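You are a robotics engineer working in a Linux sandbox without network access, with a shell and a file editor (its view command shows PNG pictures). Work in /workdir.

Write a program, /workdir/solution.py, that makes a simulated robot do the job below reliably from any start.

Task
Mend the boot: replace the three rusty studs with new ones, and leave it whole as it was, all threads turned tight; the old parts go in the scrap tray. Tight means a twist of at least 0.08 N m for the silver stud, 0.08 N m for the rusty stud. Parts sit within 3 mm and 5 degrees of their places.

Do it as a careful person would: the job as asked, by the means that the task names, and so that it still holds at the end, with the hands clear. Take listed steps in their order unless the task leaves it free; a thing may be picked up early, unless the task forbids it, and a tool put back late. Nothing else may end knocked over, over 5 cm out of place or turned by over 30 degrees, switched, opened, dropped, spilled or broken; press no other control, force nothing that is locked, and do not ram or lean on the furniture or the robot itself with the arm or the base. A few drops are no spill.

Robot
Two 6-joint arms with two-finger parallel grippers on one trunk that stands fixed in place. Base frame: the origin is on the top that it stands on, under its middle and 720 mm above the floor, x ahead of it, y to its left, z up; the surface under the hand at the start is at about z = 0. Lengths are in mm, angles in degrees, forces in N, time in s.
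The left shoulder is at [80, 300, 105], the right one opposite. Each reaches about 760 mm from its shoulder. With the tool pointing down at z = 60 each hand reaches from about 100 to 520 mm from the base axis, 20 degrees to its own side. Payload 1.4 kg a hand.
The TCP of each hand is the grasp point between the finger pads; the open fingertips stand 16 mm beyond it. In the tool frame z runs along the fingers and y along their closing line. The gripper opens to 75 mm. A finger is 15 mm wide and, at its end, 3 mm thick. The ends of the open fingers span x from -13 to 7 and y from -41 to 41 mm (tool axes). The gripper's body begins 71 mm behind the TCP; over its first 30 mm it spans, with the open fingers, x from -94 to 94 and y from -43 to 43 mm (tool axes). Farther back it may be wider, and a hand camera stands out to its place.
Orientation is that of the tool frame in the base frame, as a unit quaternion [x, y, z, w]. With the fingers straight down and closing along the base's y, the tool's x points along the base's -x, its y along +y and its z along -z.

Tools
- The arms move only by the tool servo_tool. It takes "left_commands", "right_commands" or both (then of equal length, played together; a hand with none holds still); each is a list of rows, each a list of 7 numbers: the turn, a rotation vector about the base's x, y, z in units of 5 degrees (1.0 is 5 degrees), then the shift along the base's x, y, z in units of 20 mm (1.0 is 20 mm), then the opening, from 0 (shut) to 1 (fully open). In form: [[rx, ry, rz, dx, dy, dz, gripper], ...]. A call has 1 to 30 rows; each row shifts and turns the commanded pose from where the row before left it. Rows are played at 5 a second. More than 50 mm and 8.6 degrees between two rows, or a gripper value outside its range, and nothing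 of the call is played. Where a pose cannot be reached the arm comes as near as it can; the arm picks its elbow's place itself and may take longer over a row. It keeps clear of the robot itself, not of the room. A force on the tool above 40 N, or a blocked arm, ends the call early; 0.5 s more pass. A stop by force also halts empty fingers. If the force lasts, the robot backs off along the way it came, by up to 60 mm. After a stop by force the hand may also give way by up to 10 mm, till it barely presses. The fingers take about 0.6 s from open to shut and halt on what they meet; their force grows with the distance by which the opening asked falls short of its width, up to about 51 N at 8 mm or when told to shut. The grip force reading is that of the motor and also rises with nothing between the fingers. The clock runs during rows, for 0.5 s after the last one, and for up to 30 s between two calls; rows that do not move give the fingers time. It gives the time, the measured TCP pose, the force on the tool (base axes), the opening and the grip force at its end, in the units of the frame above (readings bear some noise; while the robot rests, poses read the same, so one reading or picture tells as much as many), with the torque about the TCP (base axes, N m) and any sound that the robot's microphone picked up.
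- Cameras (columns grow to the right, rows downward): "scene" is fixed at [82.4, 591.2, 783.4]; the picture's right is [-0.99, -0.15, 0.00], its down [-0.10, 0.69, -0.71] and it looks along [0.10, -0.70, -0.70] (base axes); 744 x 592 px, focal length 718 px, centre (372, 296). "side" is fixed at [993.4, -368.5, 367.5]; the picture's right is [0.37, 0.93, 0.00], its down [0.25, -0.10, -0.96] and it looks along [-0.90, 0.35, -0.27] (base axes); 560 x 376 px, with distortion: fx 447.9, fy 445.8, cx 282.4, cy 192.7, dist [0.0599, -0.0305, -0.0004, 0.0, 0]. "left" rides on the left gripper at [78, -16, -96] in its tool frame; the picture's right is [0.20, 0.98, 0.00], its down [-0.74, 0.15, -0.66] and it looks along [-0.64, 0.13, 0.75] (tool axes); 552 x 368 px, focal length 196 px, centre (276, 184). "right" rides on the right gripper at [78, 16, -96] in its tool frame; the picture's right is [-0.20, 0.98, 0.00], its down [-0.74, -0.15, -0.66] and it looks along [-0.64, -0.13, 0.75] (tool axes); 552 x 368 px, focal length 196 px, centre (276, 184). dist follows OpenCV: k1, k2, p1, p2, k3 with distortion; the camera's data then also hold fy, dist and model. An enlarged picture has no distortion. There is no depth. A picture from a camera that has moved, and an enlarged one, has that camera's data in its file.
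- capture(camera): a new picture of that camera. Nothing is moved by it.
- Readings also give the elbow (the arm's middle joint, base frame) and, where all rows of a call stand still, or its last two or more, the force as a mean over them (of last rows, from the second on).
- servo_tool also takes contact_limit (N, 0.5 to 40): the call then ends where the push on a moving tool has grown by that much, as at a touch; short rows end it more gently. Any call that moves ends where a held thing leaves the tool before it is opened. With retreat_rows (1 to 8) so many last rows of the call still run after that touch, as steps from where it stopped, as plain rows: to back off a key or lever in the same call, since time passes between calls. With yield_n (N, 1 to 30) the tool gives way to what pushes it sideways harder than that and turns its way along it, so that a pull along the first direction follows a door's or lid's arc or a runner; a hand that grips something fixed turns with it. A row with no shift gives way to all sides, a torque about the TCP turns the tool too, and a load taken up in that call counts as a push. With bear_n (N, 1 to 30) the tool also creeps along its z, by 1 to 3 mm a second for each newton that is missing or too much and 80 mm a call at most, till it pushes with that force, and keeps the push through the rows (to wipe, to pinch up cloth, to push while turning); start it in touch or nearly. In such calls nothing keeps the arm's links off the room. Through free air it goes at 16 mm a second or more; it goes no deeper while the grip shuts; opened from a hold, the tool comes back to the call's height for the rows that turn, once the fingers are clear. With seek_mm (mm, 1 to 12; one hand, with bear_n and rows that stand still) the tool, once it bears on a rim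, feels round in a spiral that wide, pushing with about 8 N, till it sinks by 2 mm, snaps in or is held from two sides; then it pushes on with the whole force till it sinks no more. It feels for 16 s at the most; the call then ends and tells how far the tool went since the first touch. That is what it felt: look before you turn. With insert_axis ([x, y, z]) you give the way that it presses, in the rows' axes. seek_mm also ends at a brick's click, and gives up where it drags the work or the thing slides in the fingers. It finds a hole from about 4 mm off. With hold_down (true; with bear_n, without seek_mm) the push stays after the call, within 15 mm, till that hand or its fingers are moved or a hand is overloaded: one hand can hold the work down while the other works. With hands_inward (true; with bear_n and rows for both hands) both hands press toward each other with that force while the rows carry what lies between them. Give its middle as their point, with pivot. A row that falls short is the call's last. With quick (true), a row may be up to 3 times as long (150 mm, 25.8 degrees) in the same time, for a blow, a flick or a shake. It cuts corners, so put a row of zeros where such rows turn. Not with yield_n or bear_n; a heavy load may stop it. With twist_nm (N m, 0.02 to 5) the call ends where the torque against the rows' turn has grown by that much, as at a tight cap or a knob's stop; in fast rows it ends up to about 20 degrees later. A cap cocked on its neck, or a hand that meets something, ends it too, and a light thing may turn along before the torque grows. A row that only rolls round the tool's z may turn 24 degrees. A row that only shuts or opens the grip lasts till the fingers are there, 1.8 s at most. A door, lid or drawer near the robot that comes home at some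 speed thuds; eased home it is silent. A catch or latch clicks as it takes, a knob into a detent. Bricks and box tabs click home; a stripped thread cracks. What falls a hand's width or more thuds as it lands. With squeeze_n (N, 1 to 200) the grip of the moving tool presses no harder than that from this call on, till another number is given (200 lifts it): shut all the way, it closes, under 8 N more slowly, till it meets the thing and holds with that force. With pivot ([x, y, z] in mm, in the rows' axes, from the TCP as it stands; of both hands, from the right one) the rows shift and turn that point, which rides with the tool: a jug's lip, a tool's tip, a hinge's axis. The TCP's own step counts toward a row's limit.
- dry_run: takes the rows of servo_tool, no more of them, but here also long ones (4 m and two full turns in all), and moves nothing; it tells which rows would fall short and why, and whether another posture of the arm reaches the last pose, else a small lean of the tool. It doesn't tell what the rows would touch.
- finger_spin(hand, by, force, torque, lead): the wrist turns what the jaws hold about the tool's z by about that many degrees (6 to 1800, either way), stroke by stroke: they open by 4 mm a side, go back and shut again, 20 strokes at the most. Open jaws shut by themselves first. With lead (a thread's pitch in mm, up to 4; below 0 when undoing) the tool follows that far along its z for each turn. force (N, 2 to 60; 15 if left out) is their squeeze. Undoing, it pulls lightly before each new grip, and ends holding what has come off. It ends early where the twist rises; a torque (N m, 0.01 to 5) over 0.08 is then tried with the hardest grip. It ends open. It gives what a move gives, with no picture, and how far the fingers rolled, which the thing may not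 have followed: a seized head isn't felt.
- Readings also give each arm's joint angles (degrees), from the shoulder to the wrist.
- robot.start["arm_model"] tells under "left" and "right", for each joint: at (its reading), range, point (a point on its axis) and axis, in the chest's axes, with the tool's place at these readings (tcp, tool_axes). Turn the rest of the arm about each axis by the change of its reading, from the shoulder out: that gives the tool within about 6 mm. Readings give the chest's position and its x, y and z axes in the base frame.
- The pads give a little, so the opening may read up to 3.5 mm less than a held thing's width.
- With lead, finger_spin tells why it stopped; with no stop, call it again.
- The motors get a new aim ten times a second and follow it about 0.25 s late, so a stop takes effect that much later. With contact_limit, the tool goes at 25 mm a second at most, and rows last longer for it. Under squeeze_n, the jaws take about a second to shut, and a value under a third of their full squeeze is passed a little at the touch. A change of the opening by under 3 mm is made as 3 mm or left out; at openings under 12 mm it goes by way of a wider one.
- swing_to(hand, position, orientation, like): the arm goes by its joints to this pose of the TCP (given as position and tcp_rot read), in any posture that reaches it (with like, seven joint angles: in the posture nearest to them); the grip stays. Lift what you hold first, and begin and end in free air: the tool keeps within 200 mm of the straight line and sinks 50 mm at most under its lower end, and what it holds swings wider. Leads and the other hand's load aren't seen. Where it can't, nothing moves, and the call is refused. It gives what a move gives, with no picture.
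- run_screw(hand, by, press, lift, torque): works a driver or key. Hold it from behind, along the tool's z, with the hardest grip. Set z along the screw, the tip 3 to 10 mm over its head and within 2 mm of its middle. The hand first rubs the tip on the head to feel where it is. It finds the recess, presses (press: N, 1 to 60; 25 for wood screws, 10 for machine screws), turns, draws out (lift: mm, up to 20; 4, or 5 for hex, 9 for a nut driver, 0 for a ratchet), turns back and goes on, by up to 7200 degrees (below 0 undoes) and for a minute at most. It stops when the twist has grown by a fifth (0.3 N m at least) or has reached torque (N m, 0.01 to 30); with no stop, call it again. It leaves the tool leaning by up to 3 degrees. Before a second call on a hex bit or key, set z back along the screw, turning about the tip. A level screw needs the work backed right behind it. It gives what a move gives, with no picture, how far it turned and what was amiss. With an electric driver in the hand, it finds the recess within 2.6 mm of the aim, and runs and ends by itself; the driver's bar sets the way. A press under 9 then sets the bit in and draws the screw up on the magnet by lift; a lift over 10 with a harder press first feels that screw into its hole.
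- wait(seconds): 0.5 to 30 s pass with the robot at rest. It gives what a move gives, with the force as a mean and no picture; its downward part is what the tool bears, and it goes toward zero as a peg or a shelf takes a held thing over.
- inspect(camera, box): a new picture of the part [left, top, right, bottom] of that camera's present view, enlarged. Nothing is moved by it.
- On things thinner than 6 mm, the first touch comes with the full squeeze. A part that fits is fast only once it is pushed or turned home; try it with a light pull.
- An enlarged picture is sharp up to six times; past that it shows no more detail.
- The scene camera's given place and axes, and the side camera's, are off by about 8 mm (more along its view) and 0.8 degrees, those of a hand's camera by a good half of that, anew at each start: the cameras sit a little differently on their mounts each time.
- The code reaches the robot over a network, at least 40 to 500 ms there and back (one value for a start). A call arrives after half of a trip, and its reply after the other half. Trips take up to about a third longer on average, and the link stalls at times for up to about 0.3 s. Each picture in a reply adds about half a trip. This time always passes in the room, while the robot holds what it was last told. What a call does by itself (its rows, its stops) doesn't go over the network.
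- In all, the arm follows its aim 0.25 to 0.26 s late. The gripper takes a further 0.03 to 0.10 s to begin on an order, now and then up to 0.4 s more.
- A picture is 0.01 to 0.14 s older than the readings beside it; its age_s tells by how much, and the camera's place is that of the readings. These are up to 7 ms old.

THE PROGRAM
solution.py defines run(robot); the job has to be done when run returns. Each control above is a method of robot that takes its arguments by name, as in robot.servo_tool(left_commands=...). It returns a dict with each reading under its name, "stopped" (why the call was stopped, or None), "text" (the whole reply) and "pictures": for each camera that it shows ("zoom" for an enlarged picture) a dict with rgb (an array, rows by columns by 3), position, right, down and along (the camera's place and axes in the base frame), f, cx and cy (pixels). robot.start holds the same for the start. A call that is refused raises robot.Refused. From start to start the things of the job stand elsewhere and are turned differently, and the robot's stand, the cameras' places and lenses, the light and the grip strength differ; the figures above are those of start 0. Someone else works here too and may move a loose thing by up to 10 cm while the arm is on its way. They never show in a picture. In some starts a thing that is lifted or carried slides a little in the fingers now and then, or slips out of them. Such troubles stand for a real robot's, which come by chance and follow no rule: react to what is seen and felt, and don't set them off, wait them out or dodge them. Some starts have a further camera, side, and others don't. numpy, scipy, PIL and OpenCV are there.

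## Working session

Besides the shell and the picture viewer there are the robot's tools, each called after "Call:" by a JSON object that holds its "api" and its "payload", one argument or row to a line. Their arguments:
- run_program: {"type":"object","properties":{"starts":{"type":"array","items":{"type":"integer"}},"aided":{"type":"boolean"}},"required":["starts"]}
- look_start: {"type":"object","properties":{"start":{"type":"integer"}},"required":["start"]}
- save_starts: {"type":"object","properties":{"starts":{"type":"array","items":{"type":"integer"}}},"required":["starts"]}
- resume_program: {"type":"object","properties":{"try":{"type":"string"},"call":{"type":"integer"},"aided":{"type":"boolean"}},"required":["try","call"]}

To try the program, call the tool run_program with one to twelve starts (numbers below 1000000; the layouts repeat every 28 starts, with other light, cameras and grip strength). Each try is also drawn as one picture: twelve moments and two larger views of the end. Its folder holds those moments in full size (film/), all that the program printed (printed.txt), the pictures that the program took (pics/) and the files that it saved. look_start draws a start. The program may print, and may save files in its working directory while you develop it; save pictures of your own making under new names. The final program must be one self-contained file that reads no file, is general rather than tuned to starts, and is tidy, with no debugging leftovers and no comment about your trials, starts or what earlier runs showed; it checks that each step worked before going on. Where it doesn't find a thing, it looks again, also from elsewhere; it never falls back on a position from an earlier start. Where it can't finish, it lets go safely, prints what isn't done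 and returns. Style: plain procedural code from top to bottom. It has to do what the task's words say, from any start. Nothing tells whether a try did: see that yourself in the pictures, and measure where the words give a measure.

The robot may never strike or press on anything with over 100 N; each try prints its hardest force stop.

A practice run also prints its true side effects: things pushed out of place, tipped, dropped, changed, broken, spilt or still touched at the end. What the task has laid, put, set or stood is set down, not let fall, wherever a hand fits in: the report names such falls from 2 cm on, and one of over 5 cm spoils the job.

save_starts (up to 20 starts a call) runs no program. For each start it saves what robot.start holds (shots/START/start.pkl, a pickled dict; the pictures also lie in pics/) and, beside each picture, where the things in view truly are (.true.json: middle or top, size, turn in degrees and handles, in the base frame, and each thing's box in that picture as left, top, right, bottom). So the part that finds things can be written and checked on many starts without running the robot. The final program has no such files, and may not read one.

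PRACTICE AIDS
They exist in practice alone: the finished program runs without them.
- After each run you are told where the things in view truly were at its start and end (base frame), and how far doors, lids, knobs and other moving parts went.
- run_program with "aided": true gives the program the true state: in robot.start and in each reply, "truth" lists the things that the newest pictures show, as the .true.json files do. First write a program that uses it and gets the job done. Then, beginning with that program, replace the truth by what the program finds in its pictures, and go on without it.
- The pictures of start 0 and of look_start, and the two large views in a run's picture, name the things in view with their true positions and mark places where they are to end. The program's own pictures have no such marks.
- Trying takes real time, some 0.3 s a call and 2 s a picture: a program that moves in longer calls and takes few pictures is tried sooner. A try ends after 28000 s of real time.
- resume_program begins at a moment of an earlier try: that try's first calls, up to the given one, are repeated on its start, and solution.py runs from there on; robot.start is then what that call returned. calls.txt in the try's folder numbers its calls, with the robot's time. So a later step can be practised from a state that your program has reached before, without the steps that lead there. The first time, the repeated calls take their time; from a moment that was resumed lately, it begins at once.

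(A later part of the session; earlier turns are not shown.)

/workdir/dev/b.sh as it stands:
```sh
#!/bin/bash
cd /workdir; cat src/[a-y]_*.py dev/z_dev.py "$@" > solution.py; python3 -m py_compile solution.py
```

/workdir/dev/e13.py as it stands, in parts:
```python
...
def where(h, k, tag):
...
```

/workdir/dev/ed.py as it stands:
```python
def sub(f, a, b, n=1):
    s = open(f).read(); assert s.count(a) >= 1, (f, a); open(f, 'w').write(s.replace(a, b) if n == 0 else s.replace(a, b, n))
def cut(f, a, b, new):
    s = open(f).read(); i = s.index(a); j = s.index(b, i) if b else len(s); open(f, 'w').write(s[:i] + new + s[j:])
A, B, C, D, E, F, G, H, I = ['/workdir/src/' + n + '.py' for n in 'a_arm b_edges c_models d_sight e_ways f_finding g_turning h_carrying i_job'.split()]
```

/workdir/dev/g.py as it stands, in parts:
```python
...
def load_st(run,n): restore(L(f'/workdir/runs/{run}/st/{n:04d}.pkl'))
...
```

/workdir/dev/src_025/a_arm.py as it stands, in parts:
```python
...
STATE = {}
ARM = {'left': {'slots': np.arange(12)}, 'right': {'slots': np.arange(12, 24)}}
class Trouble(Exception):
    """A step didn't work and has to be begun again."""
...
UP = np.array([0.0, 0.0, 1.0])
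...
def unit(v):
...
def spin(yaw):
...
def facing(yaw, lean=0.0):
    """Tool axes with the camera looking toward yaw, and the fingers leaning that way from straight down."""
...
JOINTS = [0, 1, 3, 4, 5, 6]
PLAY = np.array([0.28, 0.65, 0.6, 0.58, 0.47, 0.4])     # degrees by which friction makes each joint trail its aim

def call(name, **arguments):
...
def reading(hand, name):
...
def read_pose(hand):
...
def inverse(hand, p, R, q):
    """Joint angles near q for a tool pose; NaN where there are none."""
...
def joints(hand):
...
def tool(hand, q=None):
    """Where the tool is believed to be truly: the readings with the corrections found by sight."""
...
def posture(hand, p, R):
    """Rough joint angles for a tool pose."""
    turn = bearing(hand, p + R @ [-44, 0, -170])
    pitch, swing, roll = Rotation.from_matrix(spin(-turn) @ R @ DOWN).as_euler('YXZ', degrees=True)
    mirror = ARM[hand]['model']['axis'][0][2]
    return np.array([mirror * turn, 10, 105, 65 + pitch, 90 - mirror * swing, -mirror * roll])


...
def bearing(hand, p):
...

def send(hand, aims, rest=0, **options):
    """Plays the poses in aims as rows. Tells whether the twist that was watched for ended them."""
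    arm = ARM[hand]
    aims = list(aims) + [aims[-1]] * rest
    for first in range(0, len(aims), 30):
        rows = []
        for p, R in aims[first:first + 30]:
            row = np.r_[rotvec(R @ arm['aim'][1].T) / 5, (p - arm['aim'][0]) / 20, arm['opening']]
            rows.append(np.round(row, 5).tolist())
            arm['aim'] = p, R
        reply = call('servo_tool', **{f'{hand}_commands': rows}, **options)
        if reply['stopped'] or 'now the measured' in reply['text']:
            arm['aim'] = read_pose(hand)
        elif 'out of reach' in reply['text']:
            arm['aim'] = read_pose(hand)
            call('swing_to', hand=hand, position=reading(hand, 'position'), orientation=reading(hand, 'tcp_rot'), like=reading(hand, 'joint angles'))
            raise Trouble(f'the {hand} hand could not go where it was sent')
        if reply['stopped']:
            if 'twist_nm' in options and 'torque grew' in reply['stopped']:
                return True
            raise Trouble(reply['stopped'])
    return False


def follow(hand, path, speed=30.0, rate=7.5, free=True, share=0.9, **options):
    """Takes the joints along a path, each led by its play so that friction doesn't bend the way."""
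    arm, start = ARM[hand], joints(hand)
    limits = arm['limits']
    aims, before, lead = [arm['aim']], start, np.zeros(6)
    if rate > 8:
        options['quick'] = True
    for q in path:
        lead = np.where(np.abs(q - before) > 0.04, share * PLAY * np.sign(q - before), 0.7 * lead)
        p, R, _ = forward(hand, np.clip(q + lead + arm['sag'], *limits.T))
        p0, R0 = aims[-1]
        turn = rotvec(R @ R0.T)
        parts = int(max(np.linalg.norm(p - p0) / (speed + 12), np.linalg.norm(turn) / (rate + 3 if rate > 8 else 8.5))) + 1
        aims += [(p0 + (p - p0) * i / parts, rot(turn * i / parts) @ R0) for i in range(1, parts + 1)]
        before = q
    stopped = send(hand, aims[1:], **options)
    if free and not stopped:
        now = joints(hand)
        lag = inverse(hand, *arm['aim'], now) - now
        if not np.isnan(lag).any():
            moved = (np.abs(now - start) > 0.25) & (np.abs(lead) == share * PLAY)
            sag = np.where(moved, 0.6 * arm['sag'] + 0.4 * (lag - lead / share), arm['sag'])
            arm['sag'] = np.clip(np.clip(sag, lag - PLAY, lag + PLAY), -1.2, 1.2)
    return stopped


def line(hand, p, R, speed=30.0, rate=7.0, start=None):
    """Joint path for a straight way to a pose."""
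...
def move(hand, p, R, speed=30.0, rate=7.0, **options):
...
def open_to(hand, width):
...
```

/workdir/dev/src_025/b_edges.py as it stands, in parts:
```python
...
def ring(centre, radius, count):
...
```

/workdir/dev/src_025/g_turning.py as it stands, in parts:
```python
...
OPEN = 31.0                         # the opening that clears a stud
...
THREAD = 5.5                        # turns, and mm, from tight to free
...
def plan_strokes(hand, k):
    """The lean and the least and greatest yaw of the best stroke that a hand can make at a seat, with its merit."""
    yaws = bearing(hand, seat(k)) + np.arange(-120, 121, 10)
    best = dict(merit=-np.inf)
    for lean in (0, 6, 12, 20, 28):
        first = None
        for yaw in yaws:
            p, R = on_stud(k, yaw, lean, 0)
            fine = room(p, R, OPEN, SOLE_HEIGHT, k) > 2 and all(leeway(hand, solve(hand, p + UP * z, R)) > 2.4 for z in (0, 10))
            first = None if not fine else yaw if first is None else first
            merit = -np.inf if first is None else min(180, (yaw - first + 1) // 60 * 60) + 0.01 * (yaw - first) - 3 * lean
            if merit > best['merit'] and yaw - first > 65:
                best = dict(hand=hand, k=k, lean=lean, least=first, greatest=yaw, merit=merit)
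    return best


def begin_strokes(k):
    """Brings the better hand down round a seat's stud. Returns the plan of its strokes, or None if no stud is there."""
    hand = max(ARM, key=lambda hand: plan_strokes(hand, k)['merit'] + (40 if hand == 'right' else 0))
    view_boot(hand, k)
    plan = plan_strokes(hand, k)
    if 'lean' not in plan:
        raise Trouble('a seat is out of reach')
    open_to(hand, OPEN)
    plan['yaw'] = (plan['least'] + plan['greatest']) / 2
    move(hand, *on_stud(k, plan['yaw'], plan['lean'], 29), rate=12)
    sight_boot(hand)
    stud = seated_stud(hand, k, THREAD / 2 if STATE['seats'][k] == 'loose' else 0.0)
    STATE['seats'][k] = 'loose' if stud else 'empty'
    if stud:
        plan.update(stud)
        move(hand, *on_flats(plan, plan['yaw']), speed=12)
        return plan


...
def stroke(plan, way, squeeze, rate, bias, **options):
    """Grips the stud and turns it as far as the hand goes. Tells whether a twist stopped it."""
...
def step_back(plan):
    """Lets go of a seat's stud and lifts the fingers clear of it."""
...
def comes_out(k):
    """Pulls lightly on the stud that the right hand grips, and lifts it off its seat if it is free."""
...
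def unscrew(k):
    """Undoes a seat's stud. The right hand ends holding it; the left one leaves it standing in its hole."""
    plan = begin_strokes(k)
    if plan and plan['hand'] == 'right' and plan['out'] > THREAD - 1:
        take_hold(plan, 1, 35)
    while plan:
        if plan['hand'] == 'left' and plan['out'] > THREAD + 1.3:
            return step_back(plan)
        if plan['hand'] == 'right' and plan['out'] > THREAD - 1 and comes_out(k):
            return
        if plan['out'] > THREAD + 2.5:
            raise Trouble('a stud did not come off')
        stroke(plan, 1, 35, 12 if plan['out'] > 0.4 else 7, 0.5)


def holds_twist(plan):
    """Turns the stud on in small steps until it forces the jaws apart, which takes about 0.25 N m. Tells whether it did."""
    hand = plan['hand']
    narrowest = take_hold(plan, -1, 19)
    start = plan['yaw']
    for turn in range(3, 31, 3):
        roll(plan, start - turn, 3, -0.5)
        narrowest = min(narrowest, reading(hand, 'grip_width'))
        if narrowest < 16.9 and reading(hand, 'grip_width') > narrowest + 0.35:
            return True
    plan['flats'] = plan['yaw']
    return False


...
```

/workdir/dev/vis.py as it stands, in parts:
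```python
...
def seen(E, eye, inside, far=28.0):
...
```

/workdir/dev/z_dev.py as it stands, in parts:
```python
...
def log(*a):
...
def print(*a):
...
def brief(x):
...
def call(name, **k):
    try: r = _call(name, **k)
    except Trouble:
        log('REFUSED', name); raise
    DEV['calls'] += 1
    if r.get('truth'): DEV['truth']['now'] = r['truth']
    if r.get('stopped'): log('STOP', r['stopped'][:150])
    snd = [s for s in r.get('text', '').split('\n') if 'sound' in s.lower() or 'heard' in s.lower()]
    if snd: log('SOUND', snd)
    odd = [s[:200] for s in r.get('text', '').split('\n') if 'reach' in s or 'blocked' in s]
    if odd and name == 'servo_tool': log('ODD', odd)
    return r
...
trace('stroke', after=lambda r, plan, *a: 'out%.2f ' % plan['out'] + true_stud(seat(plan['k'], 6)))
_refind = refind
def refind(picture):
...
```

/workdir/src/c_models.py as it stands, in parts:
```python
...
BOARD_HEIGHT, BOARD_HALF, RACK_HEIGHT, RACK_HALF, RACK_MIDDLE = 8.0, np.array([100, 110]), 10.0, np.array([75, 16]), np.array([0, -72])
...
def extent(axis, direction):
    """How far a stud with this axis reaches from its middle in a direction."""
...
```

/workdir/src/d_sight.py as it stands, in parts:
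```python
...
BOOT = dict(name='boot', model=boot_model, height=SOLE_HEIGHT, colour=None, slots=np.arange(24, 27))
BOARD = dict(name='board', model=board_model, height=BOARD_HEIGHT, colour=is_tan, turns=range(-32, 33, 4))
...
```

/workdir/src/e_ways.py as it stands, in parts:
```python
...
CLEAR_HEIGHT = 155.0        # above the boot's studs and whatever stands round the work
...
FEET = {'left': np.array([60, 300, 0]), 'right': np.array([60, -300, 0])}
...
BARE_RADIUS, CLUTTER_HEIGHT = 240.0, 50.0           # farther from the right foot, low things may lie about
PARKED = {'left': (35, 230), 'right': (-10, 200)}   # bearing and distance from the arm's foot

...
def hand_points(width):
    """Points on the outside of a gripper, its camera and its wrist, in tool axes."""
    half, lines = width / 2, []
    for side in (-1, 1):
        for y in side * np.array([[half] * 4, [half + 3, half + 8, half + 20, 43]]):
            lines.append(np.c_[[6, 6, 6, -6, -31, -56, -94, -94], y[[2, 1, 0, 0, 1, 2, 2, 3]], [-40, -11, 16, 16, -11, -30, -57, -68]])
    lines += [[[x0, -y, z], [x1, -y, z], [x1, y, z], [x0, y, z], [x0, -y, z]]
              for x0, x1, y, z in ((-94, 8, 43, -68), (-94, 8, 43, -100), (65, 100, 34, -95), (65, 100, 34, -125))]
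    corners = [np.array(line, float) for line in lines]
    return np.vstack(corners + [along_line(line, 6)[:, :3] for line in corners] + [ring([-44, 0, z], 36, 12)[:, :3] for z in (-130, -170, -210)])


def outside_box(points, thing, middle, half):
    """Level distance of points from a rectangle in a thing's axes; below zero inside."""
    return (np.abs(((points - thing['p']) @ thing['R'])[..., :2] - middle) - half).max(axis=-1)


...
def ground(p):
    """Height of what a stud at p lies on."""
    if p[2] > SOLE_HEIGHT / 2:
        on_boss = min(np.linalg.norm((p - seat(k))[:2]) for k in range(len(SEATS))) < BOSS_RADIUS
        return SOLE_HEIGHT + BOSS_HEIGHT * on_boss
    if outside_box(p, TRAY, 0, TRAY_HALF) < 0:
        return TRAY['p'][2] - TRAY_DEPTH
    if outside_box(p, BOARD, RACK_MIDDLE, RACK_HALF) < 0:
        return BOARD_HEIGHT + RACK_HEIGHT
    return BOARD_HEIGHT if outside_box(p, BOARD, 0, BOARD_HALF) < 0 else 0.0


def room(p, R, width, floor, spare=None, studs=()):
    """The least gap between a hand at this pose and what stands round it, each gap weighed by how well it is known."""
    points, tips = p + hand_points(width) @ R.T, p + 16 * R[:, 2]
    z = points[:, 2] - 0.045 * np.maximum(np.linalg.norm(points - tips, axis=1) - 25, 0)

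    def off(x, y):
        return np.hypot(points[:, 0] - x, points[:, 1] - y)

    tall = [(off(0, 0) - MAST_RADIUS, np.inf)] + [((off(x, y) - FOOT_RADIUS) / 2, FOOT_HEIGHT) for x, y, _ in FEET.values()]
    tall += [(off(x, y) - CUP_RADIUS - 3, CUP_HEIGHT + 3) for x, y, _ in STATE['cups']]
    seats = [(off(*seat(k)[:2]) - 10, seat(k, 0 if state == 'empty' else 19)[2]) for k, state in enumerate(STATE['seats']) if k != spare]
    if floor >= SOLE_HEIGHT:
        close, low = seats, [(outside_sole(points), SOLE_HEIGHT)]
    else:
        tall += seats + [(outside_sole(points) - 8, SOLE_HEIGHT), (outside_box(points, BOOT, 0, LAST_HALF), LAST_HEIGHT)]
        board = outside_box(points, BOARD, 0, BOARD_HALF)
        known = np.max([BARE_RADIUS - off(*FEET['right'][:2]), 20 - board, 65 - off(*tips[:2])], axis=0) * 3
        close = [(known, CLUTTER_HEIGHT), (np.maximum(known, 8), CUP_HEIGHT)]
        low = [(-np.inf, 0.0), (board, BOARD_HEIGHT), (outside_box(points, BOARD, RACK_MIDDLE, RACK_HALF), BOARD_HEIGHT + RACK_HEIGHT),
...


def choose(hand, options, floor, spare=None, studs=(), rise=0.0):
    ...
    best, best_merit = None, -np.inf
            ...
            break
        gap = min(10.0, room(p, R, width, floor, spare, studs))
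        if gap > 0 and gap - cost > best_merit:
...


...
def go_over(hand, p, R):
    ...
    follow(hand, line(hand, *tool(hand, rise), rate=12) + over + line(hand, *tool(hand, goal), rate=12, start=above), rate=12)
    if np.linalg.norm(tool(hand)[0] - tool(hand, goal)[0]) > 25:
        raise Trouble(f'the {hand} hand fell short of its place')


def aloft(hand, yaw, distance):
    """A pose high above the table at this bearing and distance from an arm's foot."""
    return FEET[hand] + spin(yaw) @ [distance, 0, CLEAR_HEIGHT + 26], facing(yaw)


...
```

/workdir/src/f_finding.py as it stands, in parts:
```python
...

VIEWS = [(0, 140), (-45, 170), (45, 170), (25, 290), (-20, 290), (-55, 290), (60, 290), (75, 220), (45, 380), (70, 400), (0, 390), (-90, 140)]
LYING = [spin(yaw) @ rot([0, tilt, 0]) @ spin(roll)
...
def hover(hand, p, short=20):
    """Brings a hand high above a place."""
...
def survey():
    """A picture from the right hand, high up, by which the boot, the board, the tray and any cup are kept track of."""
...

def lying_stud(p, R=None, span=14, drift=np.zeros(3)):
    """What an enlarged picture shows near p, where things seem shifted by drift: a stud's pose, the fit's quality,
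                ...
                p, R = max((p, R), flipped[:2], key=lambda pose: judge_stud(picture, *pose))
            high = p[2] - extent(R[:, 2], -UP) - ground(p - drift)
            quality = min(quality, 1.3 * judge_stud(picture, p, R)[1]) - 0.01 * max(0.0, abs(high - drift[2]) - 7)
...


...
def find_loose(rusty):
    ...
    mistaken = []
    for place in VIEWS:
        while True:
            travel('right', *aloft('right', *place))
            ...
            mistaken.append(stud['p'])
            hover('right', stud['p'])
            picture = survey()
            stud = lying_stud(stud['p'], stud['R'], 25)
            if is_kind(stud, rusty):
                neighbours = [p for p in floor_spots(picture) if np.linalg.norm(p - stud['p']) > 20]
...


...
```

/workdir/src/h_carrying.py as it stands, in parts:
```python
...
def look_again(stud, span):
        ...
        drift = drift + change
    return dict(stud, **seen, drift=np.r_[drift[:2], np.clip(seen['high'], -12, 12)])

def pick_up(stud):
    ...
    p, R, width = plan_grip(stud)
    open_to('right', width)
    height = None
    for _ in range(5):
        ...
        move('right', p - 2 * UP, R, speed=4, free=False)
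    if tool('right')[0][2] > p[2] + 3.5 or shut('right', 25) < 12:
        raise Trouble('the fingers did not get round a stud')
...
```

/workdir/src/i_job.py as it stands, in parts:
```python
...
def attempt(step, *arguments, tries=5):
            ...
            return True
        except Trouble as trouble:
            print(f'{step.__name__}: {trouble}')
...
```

```bash
cd /workdir && cp -r src dev/src_027 && cd dev && cat > p4.py <<'E'
from ed import *
# aim kept in step with the robot's
sub(A, '''def send(hand, aims, rest=0, **options):''', '''def lag(hand):
    """Degrees by which the joints trail their aim."""
    now = joints(hand)
    return np.nan_to_num(inverse(hand, *ARM[hand]['aim'], now) - now)


def reset_aim(hand):
    """Makes the measured pose the commanded one, which is no longer known once the arm has had to give way."""
    ARM[hand].update(aim=read_pose(hand), sag=np.zeros(6))
    call('swing_to', hand=hand, position=reading(hand, 'position'), orientation=reading(hand, 'tcp_rot'), like=reading(hand, 'joint angles'))


def send(hand, aims, rest=0, **options):''')
sub(A, '''            arm['aim'] = read_pose(hand)
        elif 'out of reach' in reply['text']:
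            arm['aim'] = read_pose(hand)
            call('swing_to', hand=hand, position=reading(hand, 'position'), orientation=reading(hand, 'tcp_rot'), like=reading(hand, 'joint angles'))
''', '''            arm['aim'] = read_pose(hand)
        elif 'out of reach' in reply['text']:
            reset_aim(hand)
''')
cut(A, '''        now = joints(hand)
        lag = inverse''', '''    return stopped


def line''', '''        behind = lag(hand)
        moved = (np.abs(joints(hand) - start) > 0.25) & (np.abs(lead) == share * PLAY)
        sag = np.where(moved, 0.6 * arm['sag'] + 0.4 * (behind - lead / share), arm['sag'])
        arm['sag'] = np.clip(np.clip(sag, behind - PLAY, behind + PLAY), -1.2, 1.2)
''')
sub(E, '''    if np.linalg.norm(tool(hand)[0] - tool(hand, goal)[0]) > 25:''', '''    if (np.abs(lag(hand)) > PLAY + 0.7).any():
        reset_aim(hand)
    if np.linalg.norm(tool(hand)[0] - tool(hand, goal)[0]) > 25:''')
# wrist motor
sub(E, '''def outside_box(points''', '''def motor_points(hand, p, R):
    """Points on the motor that stands out from the wrist, on the side away from the arm's foot."""
    wrist = p + R @ WRIST
    outward = unit(np.cross(R[:, 2], spin(bearing(hand, wrist))[:, 1]))
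    return wrist + MOTOR @ np.array([R[:, 2], np.cross(outward, R[:, 2]), outward])


def outside_box(points''')
sub(E, '''PARKED = {''', '''MOTOR = np.vstack([ring(UP * out, 33, 10)[:, :3] for out in (45, 70, 95, 122)])
PARKED = {''')
sub(E, "[ring([-44, 0, z], 36, 12)[:, :3] for z in (-130, -170, -210)]", "[ring(WRIST + UP * z, 36, 12)[:, :3] for z in (-40, 0, 40)]")
sub(A, "turn = bearing(hand, p + R @ [-44, 0, -170])", "turn = bearing(hand, p + R @ WRIST)")
sub(A, "PLAY = np.array(", "WRIST = np.array([-45, 0, -167])                        # in tool axes\nPLAY = np.array(")
sub(E, "def room(p, R, width", "def room(hand, p, R, width")
sub(E, "points, tips = p + hand_points(width) @ R.T, p + 16 * R[:, 2]", "points, tips = np.vstack([p + hand_points(width) @ R.T, motor_points(hand, p, R)]), p + 16 * R[:, 2]")
sub(E, "room(p, R, width, floor, spare, studs))", "room(hand, p, R, width, floor, spare, studs))")
sub(G, "room(p, R, OPEN", "room(hand, p, R, OPEN")
# ground
sub(E, "RACK_MIDDLE, RACK_HALF) < 0:\n        return", "RACK_MIDDLE, RACK_HALF) < 4:\n        return")
sub(E, "BOARD_HEIGHT if outside_box(p, BOARD, 0, BOARD_HALF) < 0 else", "BOARD_HEIGHT if outside_box(p, BOARD, 0, BOARD_HALF) < 4 else")
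sub(F, "high = p[2] - extent(R[:, 2], -UP) - ground(p - drift)", "high = seeming_height(p, R, drift)")
sub(F, '''def lying_stud(p, R=None''', '''def seeming_height(p, R, drift):
    """How high a lying stud seems to be over its ground, where things seem shifted sideways by drift."""
    return np.clip(p[2] - extent(R[:, 2], -UP) - ground(p - drift), -30, 30)


def lying_stud(p, R=None''')
sub(F, "    return np.clip(p[2] - extent(R[:, 2], -UP) - ground(p - drift), -30, 30)", "    return p[2] - extent(R[:, 2], -UP) - ground(p - drift)")
sub(H, "np.clip(seen['high'], -12, 12)])", "np.clip(seeming_height(seen['p'], seen['R'], drift), -12, 12)])")
sub(H, '''    open_to('right', width)
    move('right', p + 14 * UP, R, speed=10)''', '''    p = p - UP * 0.7 * max(0.0, stud['drift'][2] - 3)       # glare makes a stud look near, and too low a grip does no harm
    open_to('right', width)
    move('right', p + 14 * UP, R, speed=10)''')
sub(H, "if tool('right')[0][2] > p[2] + 3.5 or shut", "if tool('right')[0][2] > p[2] + 5 or shut")
# views
sub(E, '''def aloft(hand, yaw, distance):
    """A pose high above the table at this bearing and distance from an arm's foot."""
    return FEET[hand] + spin(yaw) @ [distance, 0, CLEAR_HEIGHT + 26], facing(yaw)''', '''def aloft(hand, yaw, distance, turn=0):
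    """A pose high above the table at this bearing and distance from an arm's foot, turned so far from looking outward."""
    return FEET[hand] + spin(yaw) @ [distance, 0, CLEAR_HEIGHT + 26], facing(yaw + turn)''')
sub(F, "VIEWS = [(0, 140), (-45, 170), (45, 170), (25, 290), (-20, 290), (-55, 290), (60, 290), (75, 220), (45, 380), (70, 400), (0, 390), (-90, 140)]",
 "VIEWS = [(0, 140), (-45, 170), (45, 170), (25, 290), (-20, 290), (-55, 290), (60, 290), (75, 220), (45, 380), (70, 400), (0, 390), (-80, 180)]\nVIEWS_OF_FOOT = [(-55, 200, 105), (45, 190, -105)]")
sub(F, "    for place in VIEWS:\n        while True:", "    for place in VIEWS + VIEWS_OF_FOOT:\n        while True:")
sub(F, '''            hover('right', stud['p'])
            picture = survey()
            stud = lying_stud(stud['p'], stud['R'], 25)
''', '''            if np.linalg.norm(stud['p'] - FEET['right']) > 140:     # any nearer, the arm would hide it
                hover('right', stud['p'])
                picture = survey()
                stud = lying_stud(stud['p'], stud['R'], 25)
''')
# unscrewing
sub(G, '''    STATE['seats'][k] = 'loose' if stud else 'empty'
    if stud:
''', '''    if stud and STATE['seats'][k] == 'rusty':
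        stud['out'] = 0.0
    STATE['seats'][k] = 'loose' if stud else 'empty'
    if stud:
''')
cut(G, '''    while plan:
        if plan['hand'] == 'left' and''', '''def holds_twist''', '''    while plan:
        if plan['hand'] == 'right' and plan['out'] > THREAD - 1 and comes_out(k):
            return
        if plan['out'] > THREAD + 2.5:
            raise Trouble('a stud did not come off')
        stroke(plan, 1, 35, 12 if plan['out'] > 0.4 else 7, 0.5 if plan['out'] < THREAD - 0.5 else -2.0)
        if plan['hand'] == 'left' and plan['out'] > THREAD + 0.55:
            return step_back(plan)


''')
sub(I, "        except Trouble as trouble:", "        except (Trouble, ValueError, cv2.error) as trouble:")
E
python p4.py && cat > t76.py <<'E'
from g import *
for run,n in (('025_start60',540),('027_start76',554),('027_start76',597),('027_start69',693),('027_start75',378)):
    load_st(run,n); p,R=tool('right'); print(run,n,p,R[:,2],joints('right'),'room',room('right',p,R,31,18), 'boot',BOOT['p'])
E
python t76.py; cat t32.py | head -50
```

```text
025_start60 540 [ 266.77 -269.21   42.95] [ 0.39 -0.5  -0.77] [ 49.18  -5.84 144.95  49.28 125.48 -73.92] room -14.733064229375106 boot [191.48  29.65 107.  ]
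027_start76 554 [ 256.09 -276.75   37.73] [ 0.39 -0.51 -0.77] [ 50.33  -7.06 148.18  47.49 127.   -71.48] room -10.382686364244075 boot [209.18  40.38 107.  ]
027_start76 597 [ 253.24 -232.69   43.71] [ 0.63 -0.34 -0.69] [ 66.19 -13.23 155.39  40.55 134.14 -81.9 ] room -14.110906815198955 boot [209.18  40.38 107.  ]
027_start69 693 [ 151.89 -470.59   73.85] [ 0.59 -0.1  -0.8 ] [-104.32  -22.65  147.9    58.8    56.48   88.14] room 9.397464005674806 boot [164.75  -1.06 107.  ]
027_start75 378 [ 191.79 -388.71   82.6 ] [ 0.62  0.32 -0.72] [-89.03 -12.18 143.91  69.28  53.68  58.71] room 7.296445575912887 boot [124.52  13.1  107.  ]
from g import *
G=plan_grip.__globals__
for s in range(int(sys.argv[1]),28,int(sys.argv[2])):
    T=setup(s); t0=time.time(); out=[]
    if s in (25,26): BOARD.update(p=np.array([345,-478 if s==25 else -430,8.]),R=spin(-90)); TRAY.update(p=BOARD['p']+[40,0,22],R=spin(-90))
    STATE['cups']=[np.r_[t['centre'][:2],95.] for t in T if 'cup' in t['name']]
    loose=[t for t in T if t['name']=='silver stud' and t['centre'][2]<60]
    STATE['seats']=['empty','silver','silver','empty','empty','silver']
    G['in_view']=lambda *a: True
    for t in loose:
        R=spin(t['yaw'])@rot([0,t['tilt'],0]); nb=[np.array(u['centre'],float) for u in loose if u is not t]
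        p=np.array(t['centre'],float)-1.8*R[:,2]; p[2]=ground(p)+extent(R[:,2],-UP)
        st=dict(p=p,R=R,rusty=False,drift=np.zeros(3),neighbours=nb); o=f"t{t['tilt']:.0f}"
        try:
            for i in range(4):
                p,Rg,w=plan_grip(st); lean=np.degrees(np.arccos(np.clip(-Rg[2,2],-1,1))); STATE['held']=(centred((st['p']-p)@Rg,Rg.T@st['R']),Rg.T@st['R'])
                o+=f" L{lean:.0f}a{heading(STATE['held'][1][:,2]):.0f}"
                ok=[plan_standing(k) is not None for k in (0,3,4)]
                if any(ok): o+=' '+''.join('Y' if v else '-' for v in ok); break
                p2,R2=plan_laying(stations(None,nb),nb); h=STATE['held']; Rs=R2@h[1]; Rs=turn_onto(Rs[:,2],Rs[:,2]*[1,1,0])@Rs; p=p2+R2@h[0]; p[2]=ground(p)+8.5
                st=dict(p=p,R=Rs,rusty=False,drift=np.zeros(3),neighbours=nb,laid=True); o+=f" >{np.round(p).astype(int).tolist()}".replace(', ',',')
        except Trouble as e: o+=str(e)
        out.append(o)
    print(s,' | '.join(out),round(time.time()-t0),flush=True)
```

```bash
cd /workdir/dev && (timeout 550 python t32.py 0 2 > o1.txt & timeout 550 python t32.py 1 2 > o2.txt; wait); sort -n o1.txt o2.txt | cut -c1-210
```

```text
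0 t110 L0a-135 >[263,-367,26] L40a180 YYY | t90 L0a-150 >[263,-280,26] L40a180 YYY | t90 L12a-15 >[263,-367,26] L40a180 YYY 2
1 t90 L0a-75 >[259,-347,26] L46a-180 YYY | t90 L25a-0 >[259,-347,26] L46a180 YYY | t90 L12a-165 >[259,-347,26] L42a180 YYY 3
2 t90 L0a-90 >[259,-205,26] L37a180 YYY | t78 L12a-78 >[259,-205,26] L37a180 YYY | t91 L12a15 >[263,-292,26] L37a-180 YYY 3
3 t90 L0a-0 >[320,-301,26] L38a-180 YYY | t90 L25a180 >[320,-301,26] L38a-180 YYY | t90 L12a-0 >[320,-301,26] L38a-180 YYY 5
4 t90 L0a-0 >[263,-280,26] L44a-180 YYY | t90 L12a0 >[263,-193,26] L40a180 YYY | t90 L0a-120 >[263,-193,26] L38a-180 YYY 3
5 t90 L12a-105 >[322,-197,26] L37a180 YYY | t90 L0a-0 >[322,-197,26] L37a180 YYY | t90 L12a105 >[260,-300,8] L38a180 YYY 5
6 t90 L25a-76 >[307,-170,26] L37a180 YYY | t90 L0a15 >[307,-170,26] L37a-180 YYY | t90 L25a0 >[213,-171,8] L37a180 YYY 5
7 t90 L0a-0 >[276,-327,26] L46a-180 YYY | t90 L0a-135 >[276,-327,26] L46a-180 YYY | t90 L12a-0 >[276,-327,26] L46a180 YYY 3
8 t74 L12a-74 >[263,-193,26] L38a-180 YYY | t90 L12a-15 >[263,-193,26] L46a-180 YYY | t90 L0a-0 >[263,-317,26] L42a-180 YYY 3
9 t90 L12a-165 >[229,-362,8] L37a180 YYY | t90 L25a-132 >[298,-248,26] L44a-180 YYY | t90 L12a-90 >[298,-248,26] L44a180 YYY 5
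10 t90 L0a-60 >[218,-219,26] L42a-180 YYY | t110 L12a-166 >[214,-269,26] L38a180 YYY | t90 L12a105 >[218,-219,26] L42a-180 YYY 2
11 t90 L0a-60 >[289,-300,26] L46a180 YYY | t90 L0a-0 >[289,-300,26] L46a-180 YYY | t90 L25a-0 >[160,-473,8] L38a180 YYY 5
12 t42 L12a-117 >[325,-216,26] L38a180 YYY | t90 L0a-15 >[248,-232,8] L38a180 YYY | t90 L37a-180 YYY 3
13 t90 L12a-0 >[256,-399,26] L46a180 YYY | t90 L12a-0 >[256,-399,26] L46a-180 YYY | t90 L12a0 >[256,-399,26] L46a-180 YYY 3
14 t90 L25a-48 >[198,-416,8] L38a180 YYY | t105 L12a-0 >[183,-403,8] L38a180 YYY | t90 L12a15 >[316,-194,26] L37a-180 YYY 5
15 t90 L12a75 >[263,-280,26] L44a-180 YYY | t110 L12a57 >[263,-280,26] L44a180 YYY | t90 L12a61 >[263,-280,26] L44a180 YYY 2
16 t90 L25a0 >[277,-334,26] L42a180 YYY | t90 L0a105 >[277,-334,26] L42a180 YYY | t90 L12a180 >[276,-297,26] L37a180 YYY 3
17 t90 L12a-31 >[263,-330,26] L37a180 YYY | t90 L12a0 >[263,-367,26] L42a-180 YYY | t90 L0a-75 >[263,-330,26] L46a180 YYY 2
18 t90 L12a-0 >[250,-329,26] L44a-180 YYY | t90 L12a180 >[250,-329,26] L37a-180 YYY | t90 L12a31 >[250,-329,26] L40a-180 YYY 2
19 t90 L12a-15 >[205,-387,26] L38a180 YYY | t90 L12a31 >[205,-387,26] L38a-180 YYY | t90 L12a-0 >[205,-387,26] L38a-180 YYY 2
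20 t90 L0a0 >[263,-280,26] L44a180 YYY | t90 L0a90 >[160,-473,8] L38a180 YYY | t90 L0a120 >[160,-473,8] L38a180 YYY 2
21 t90 L12a-75 >[300,-213,26] L38a180 YYY | t90 L12a180 >[150,-456,8] L38a-180 YYY | t90 L12a-0 >[303,-299,26] L37a-180 YYY 4
22 t90 L42a-180 YYY | t90 L0a-60 >[238,-180,26] L37a180 YYY | t90 L0a-105 >[238,-180,26] L37a180 YYY 1
23 t90 L0a75 >[259,-331,26] L44a-180 YYY | t90 L12a-75 >[261,-207,26] L37a180 YYY | t90 L12a75 >[259,-331,26] L44a180 YYY 3
24 t90 L12a61 >[263,-367,26] L46a180 YYY | t90 L12a0 >[263,-367,26] L46a-180 YYY | t90 L12a-0 >[263,-367,26] L46a-180 YYY 2
25 t90 L0a75 >[273,-416,26] L44a-180 YYY | t90 L0a-105 >[273,-416,26] L44a-180 YYY | t90 L12a-105 >[273,-416,26] L40a180 YYY 3
26 t90 L12a-105 >[273,-368,26] L37a-180 YYY | t90 L0a-150 >[273,-368,26] L46a180 YYY | t97 L12a1 >[273,-368,26] L37a180 YYY 3
27 t90 L12a-0 >[267,-331,26] L46a180 YYY | t90 L12a-0 >[267,-331,26] L46a180 YYY | t90 L0a15 >[267,-331,26] L46a180 YYY 3
```

```bash
cd /workdir && python - <<'E'
import sys; sys.path.insert(0,'dev')
from ed import *
Z='dev/z_dev.py'
sub(Z,"if 'reach' in s or 'blocked' in s]","if 'reach' in s or 'blocked' in s or 'leant' in s or 'touch' in s]")
sub(Z,"_refind = refind","""_reset = reset_aim
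def reset_aim(hand):
    before, p = lag(hand), tool(hand)[0]; _reset(hand); log('reset', hand, brief(before), '->', brief(lag(hand)), 'moved', brief(tool(hand)[0] - p), STATE['reading'].get('stopped') or '')
_refind = refind""")
E
dev/b.sh && python -c "import ast;ast.parse(open('solution.py').read())"
```

```text
(no output)
```

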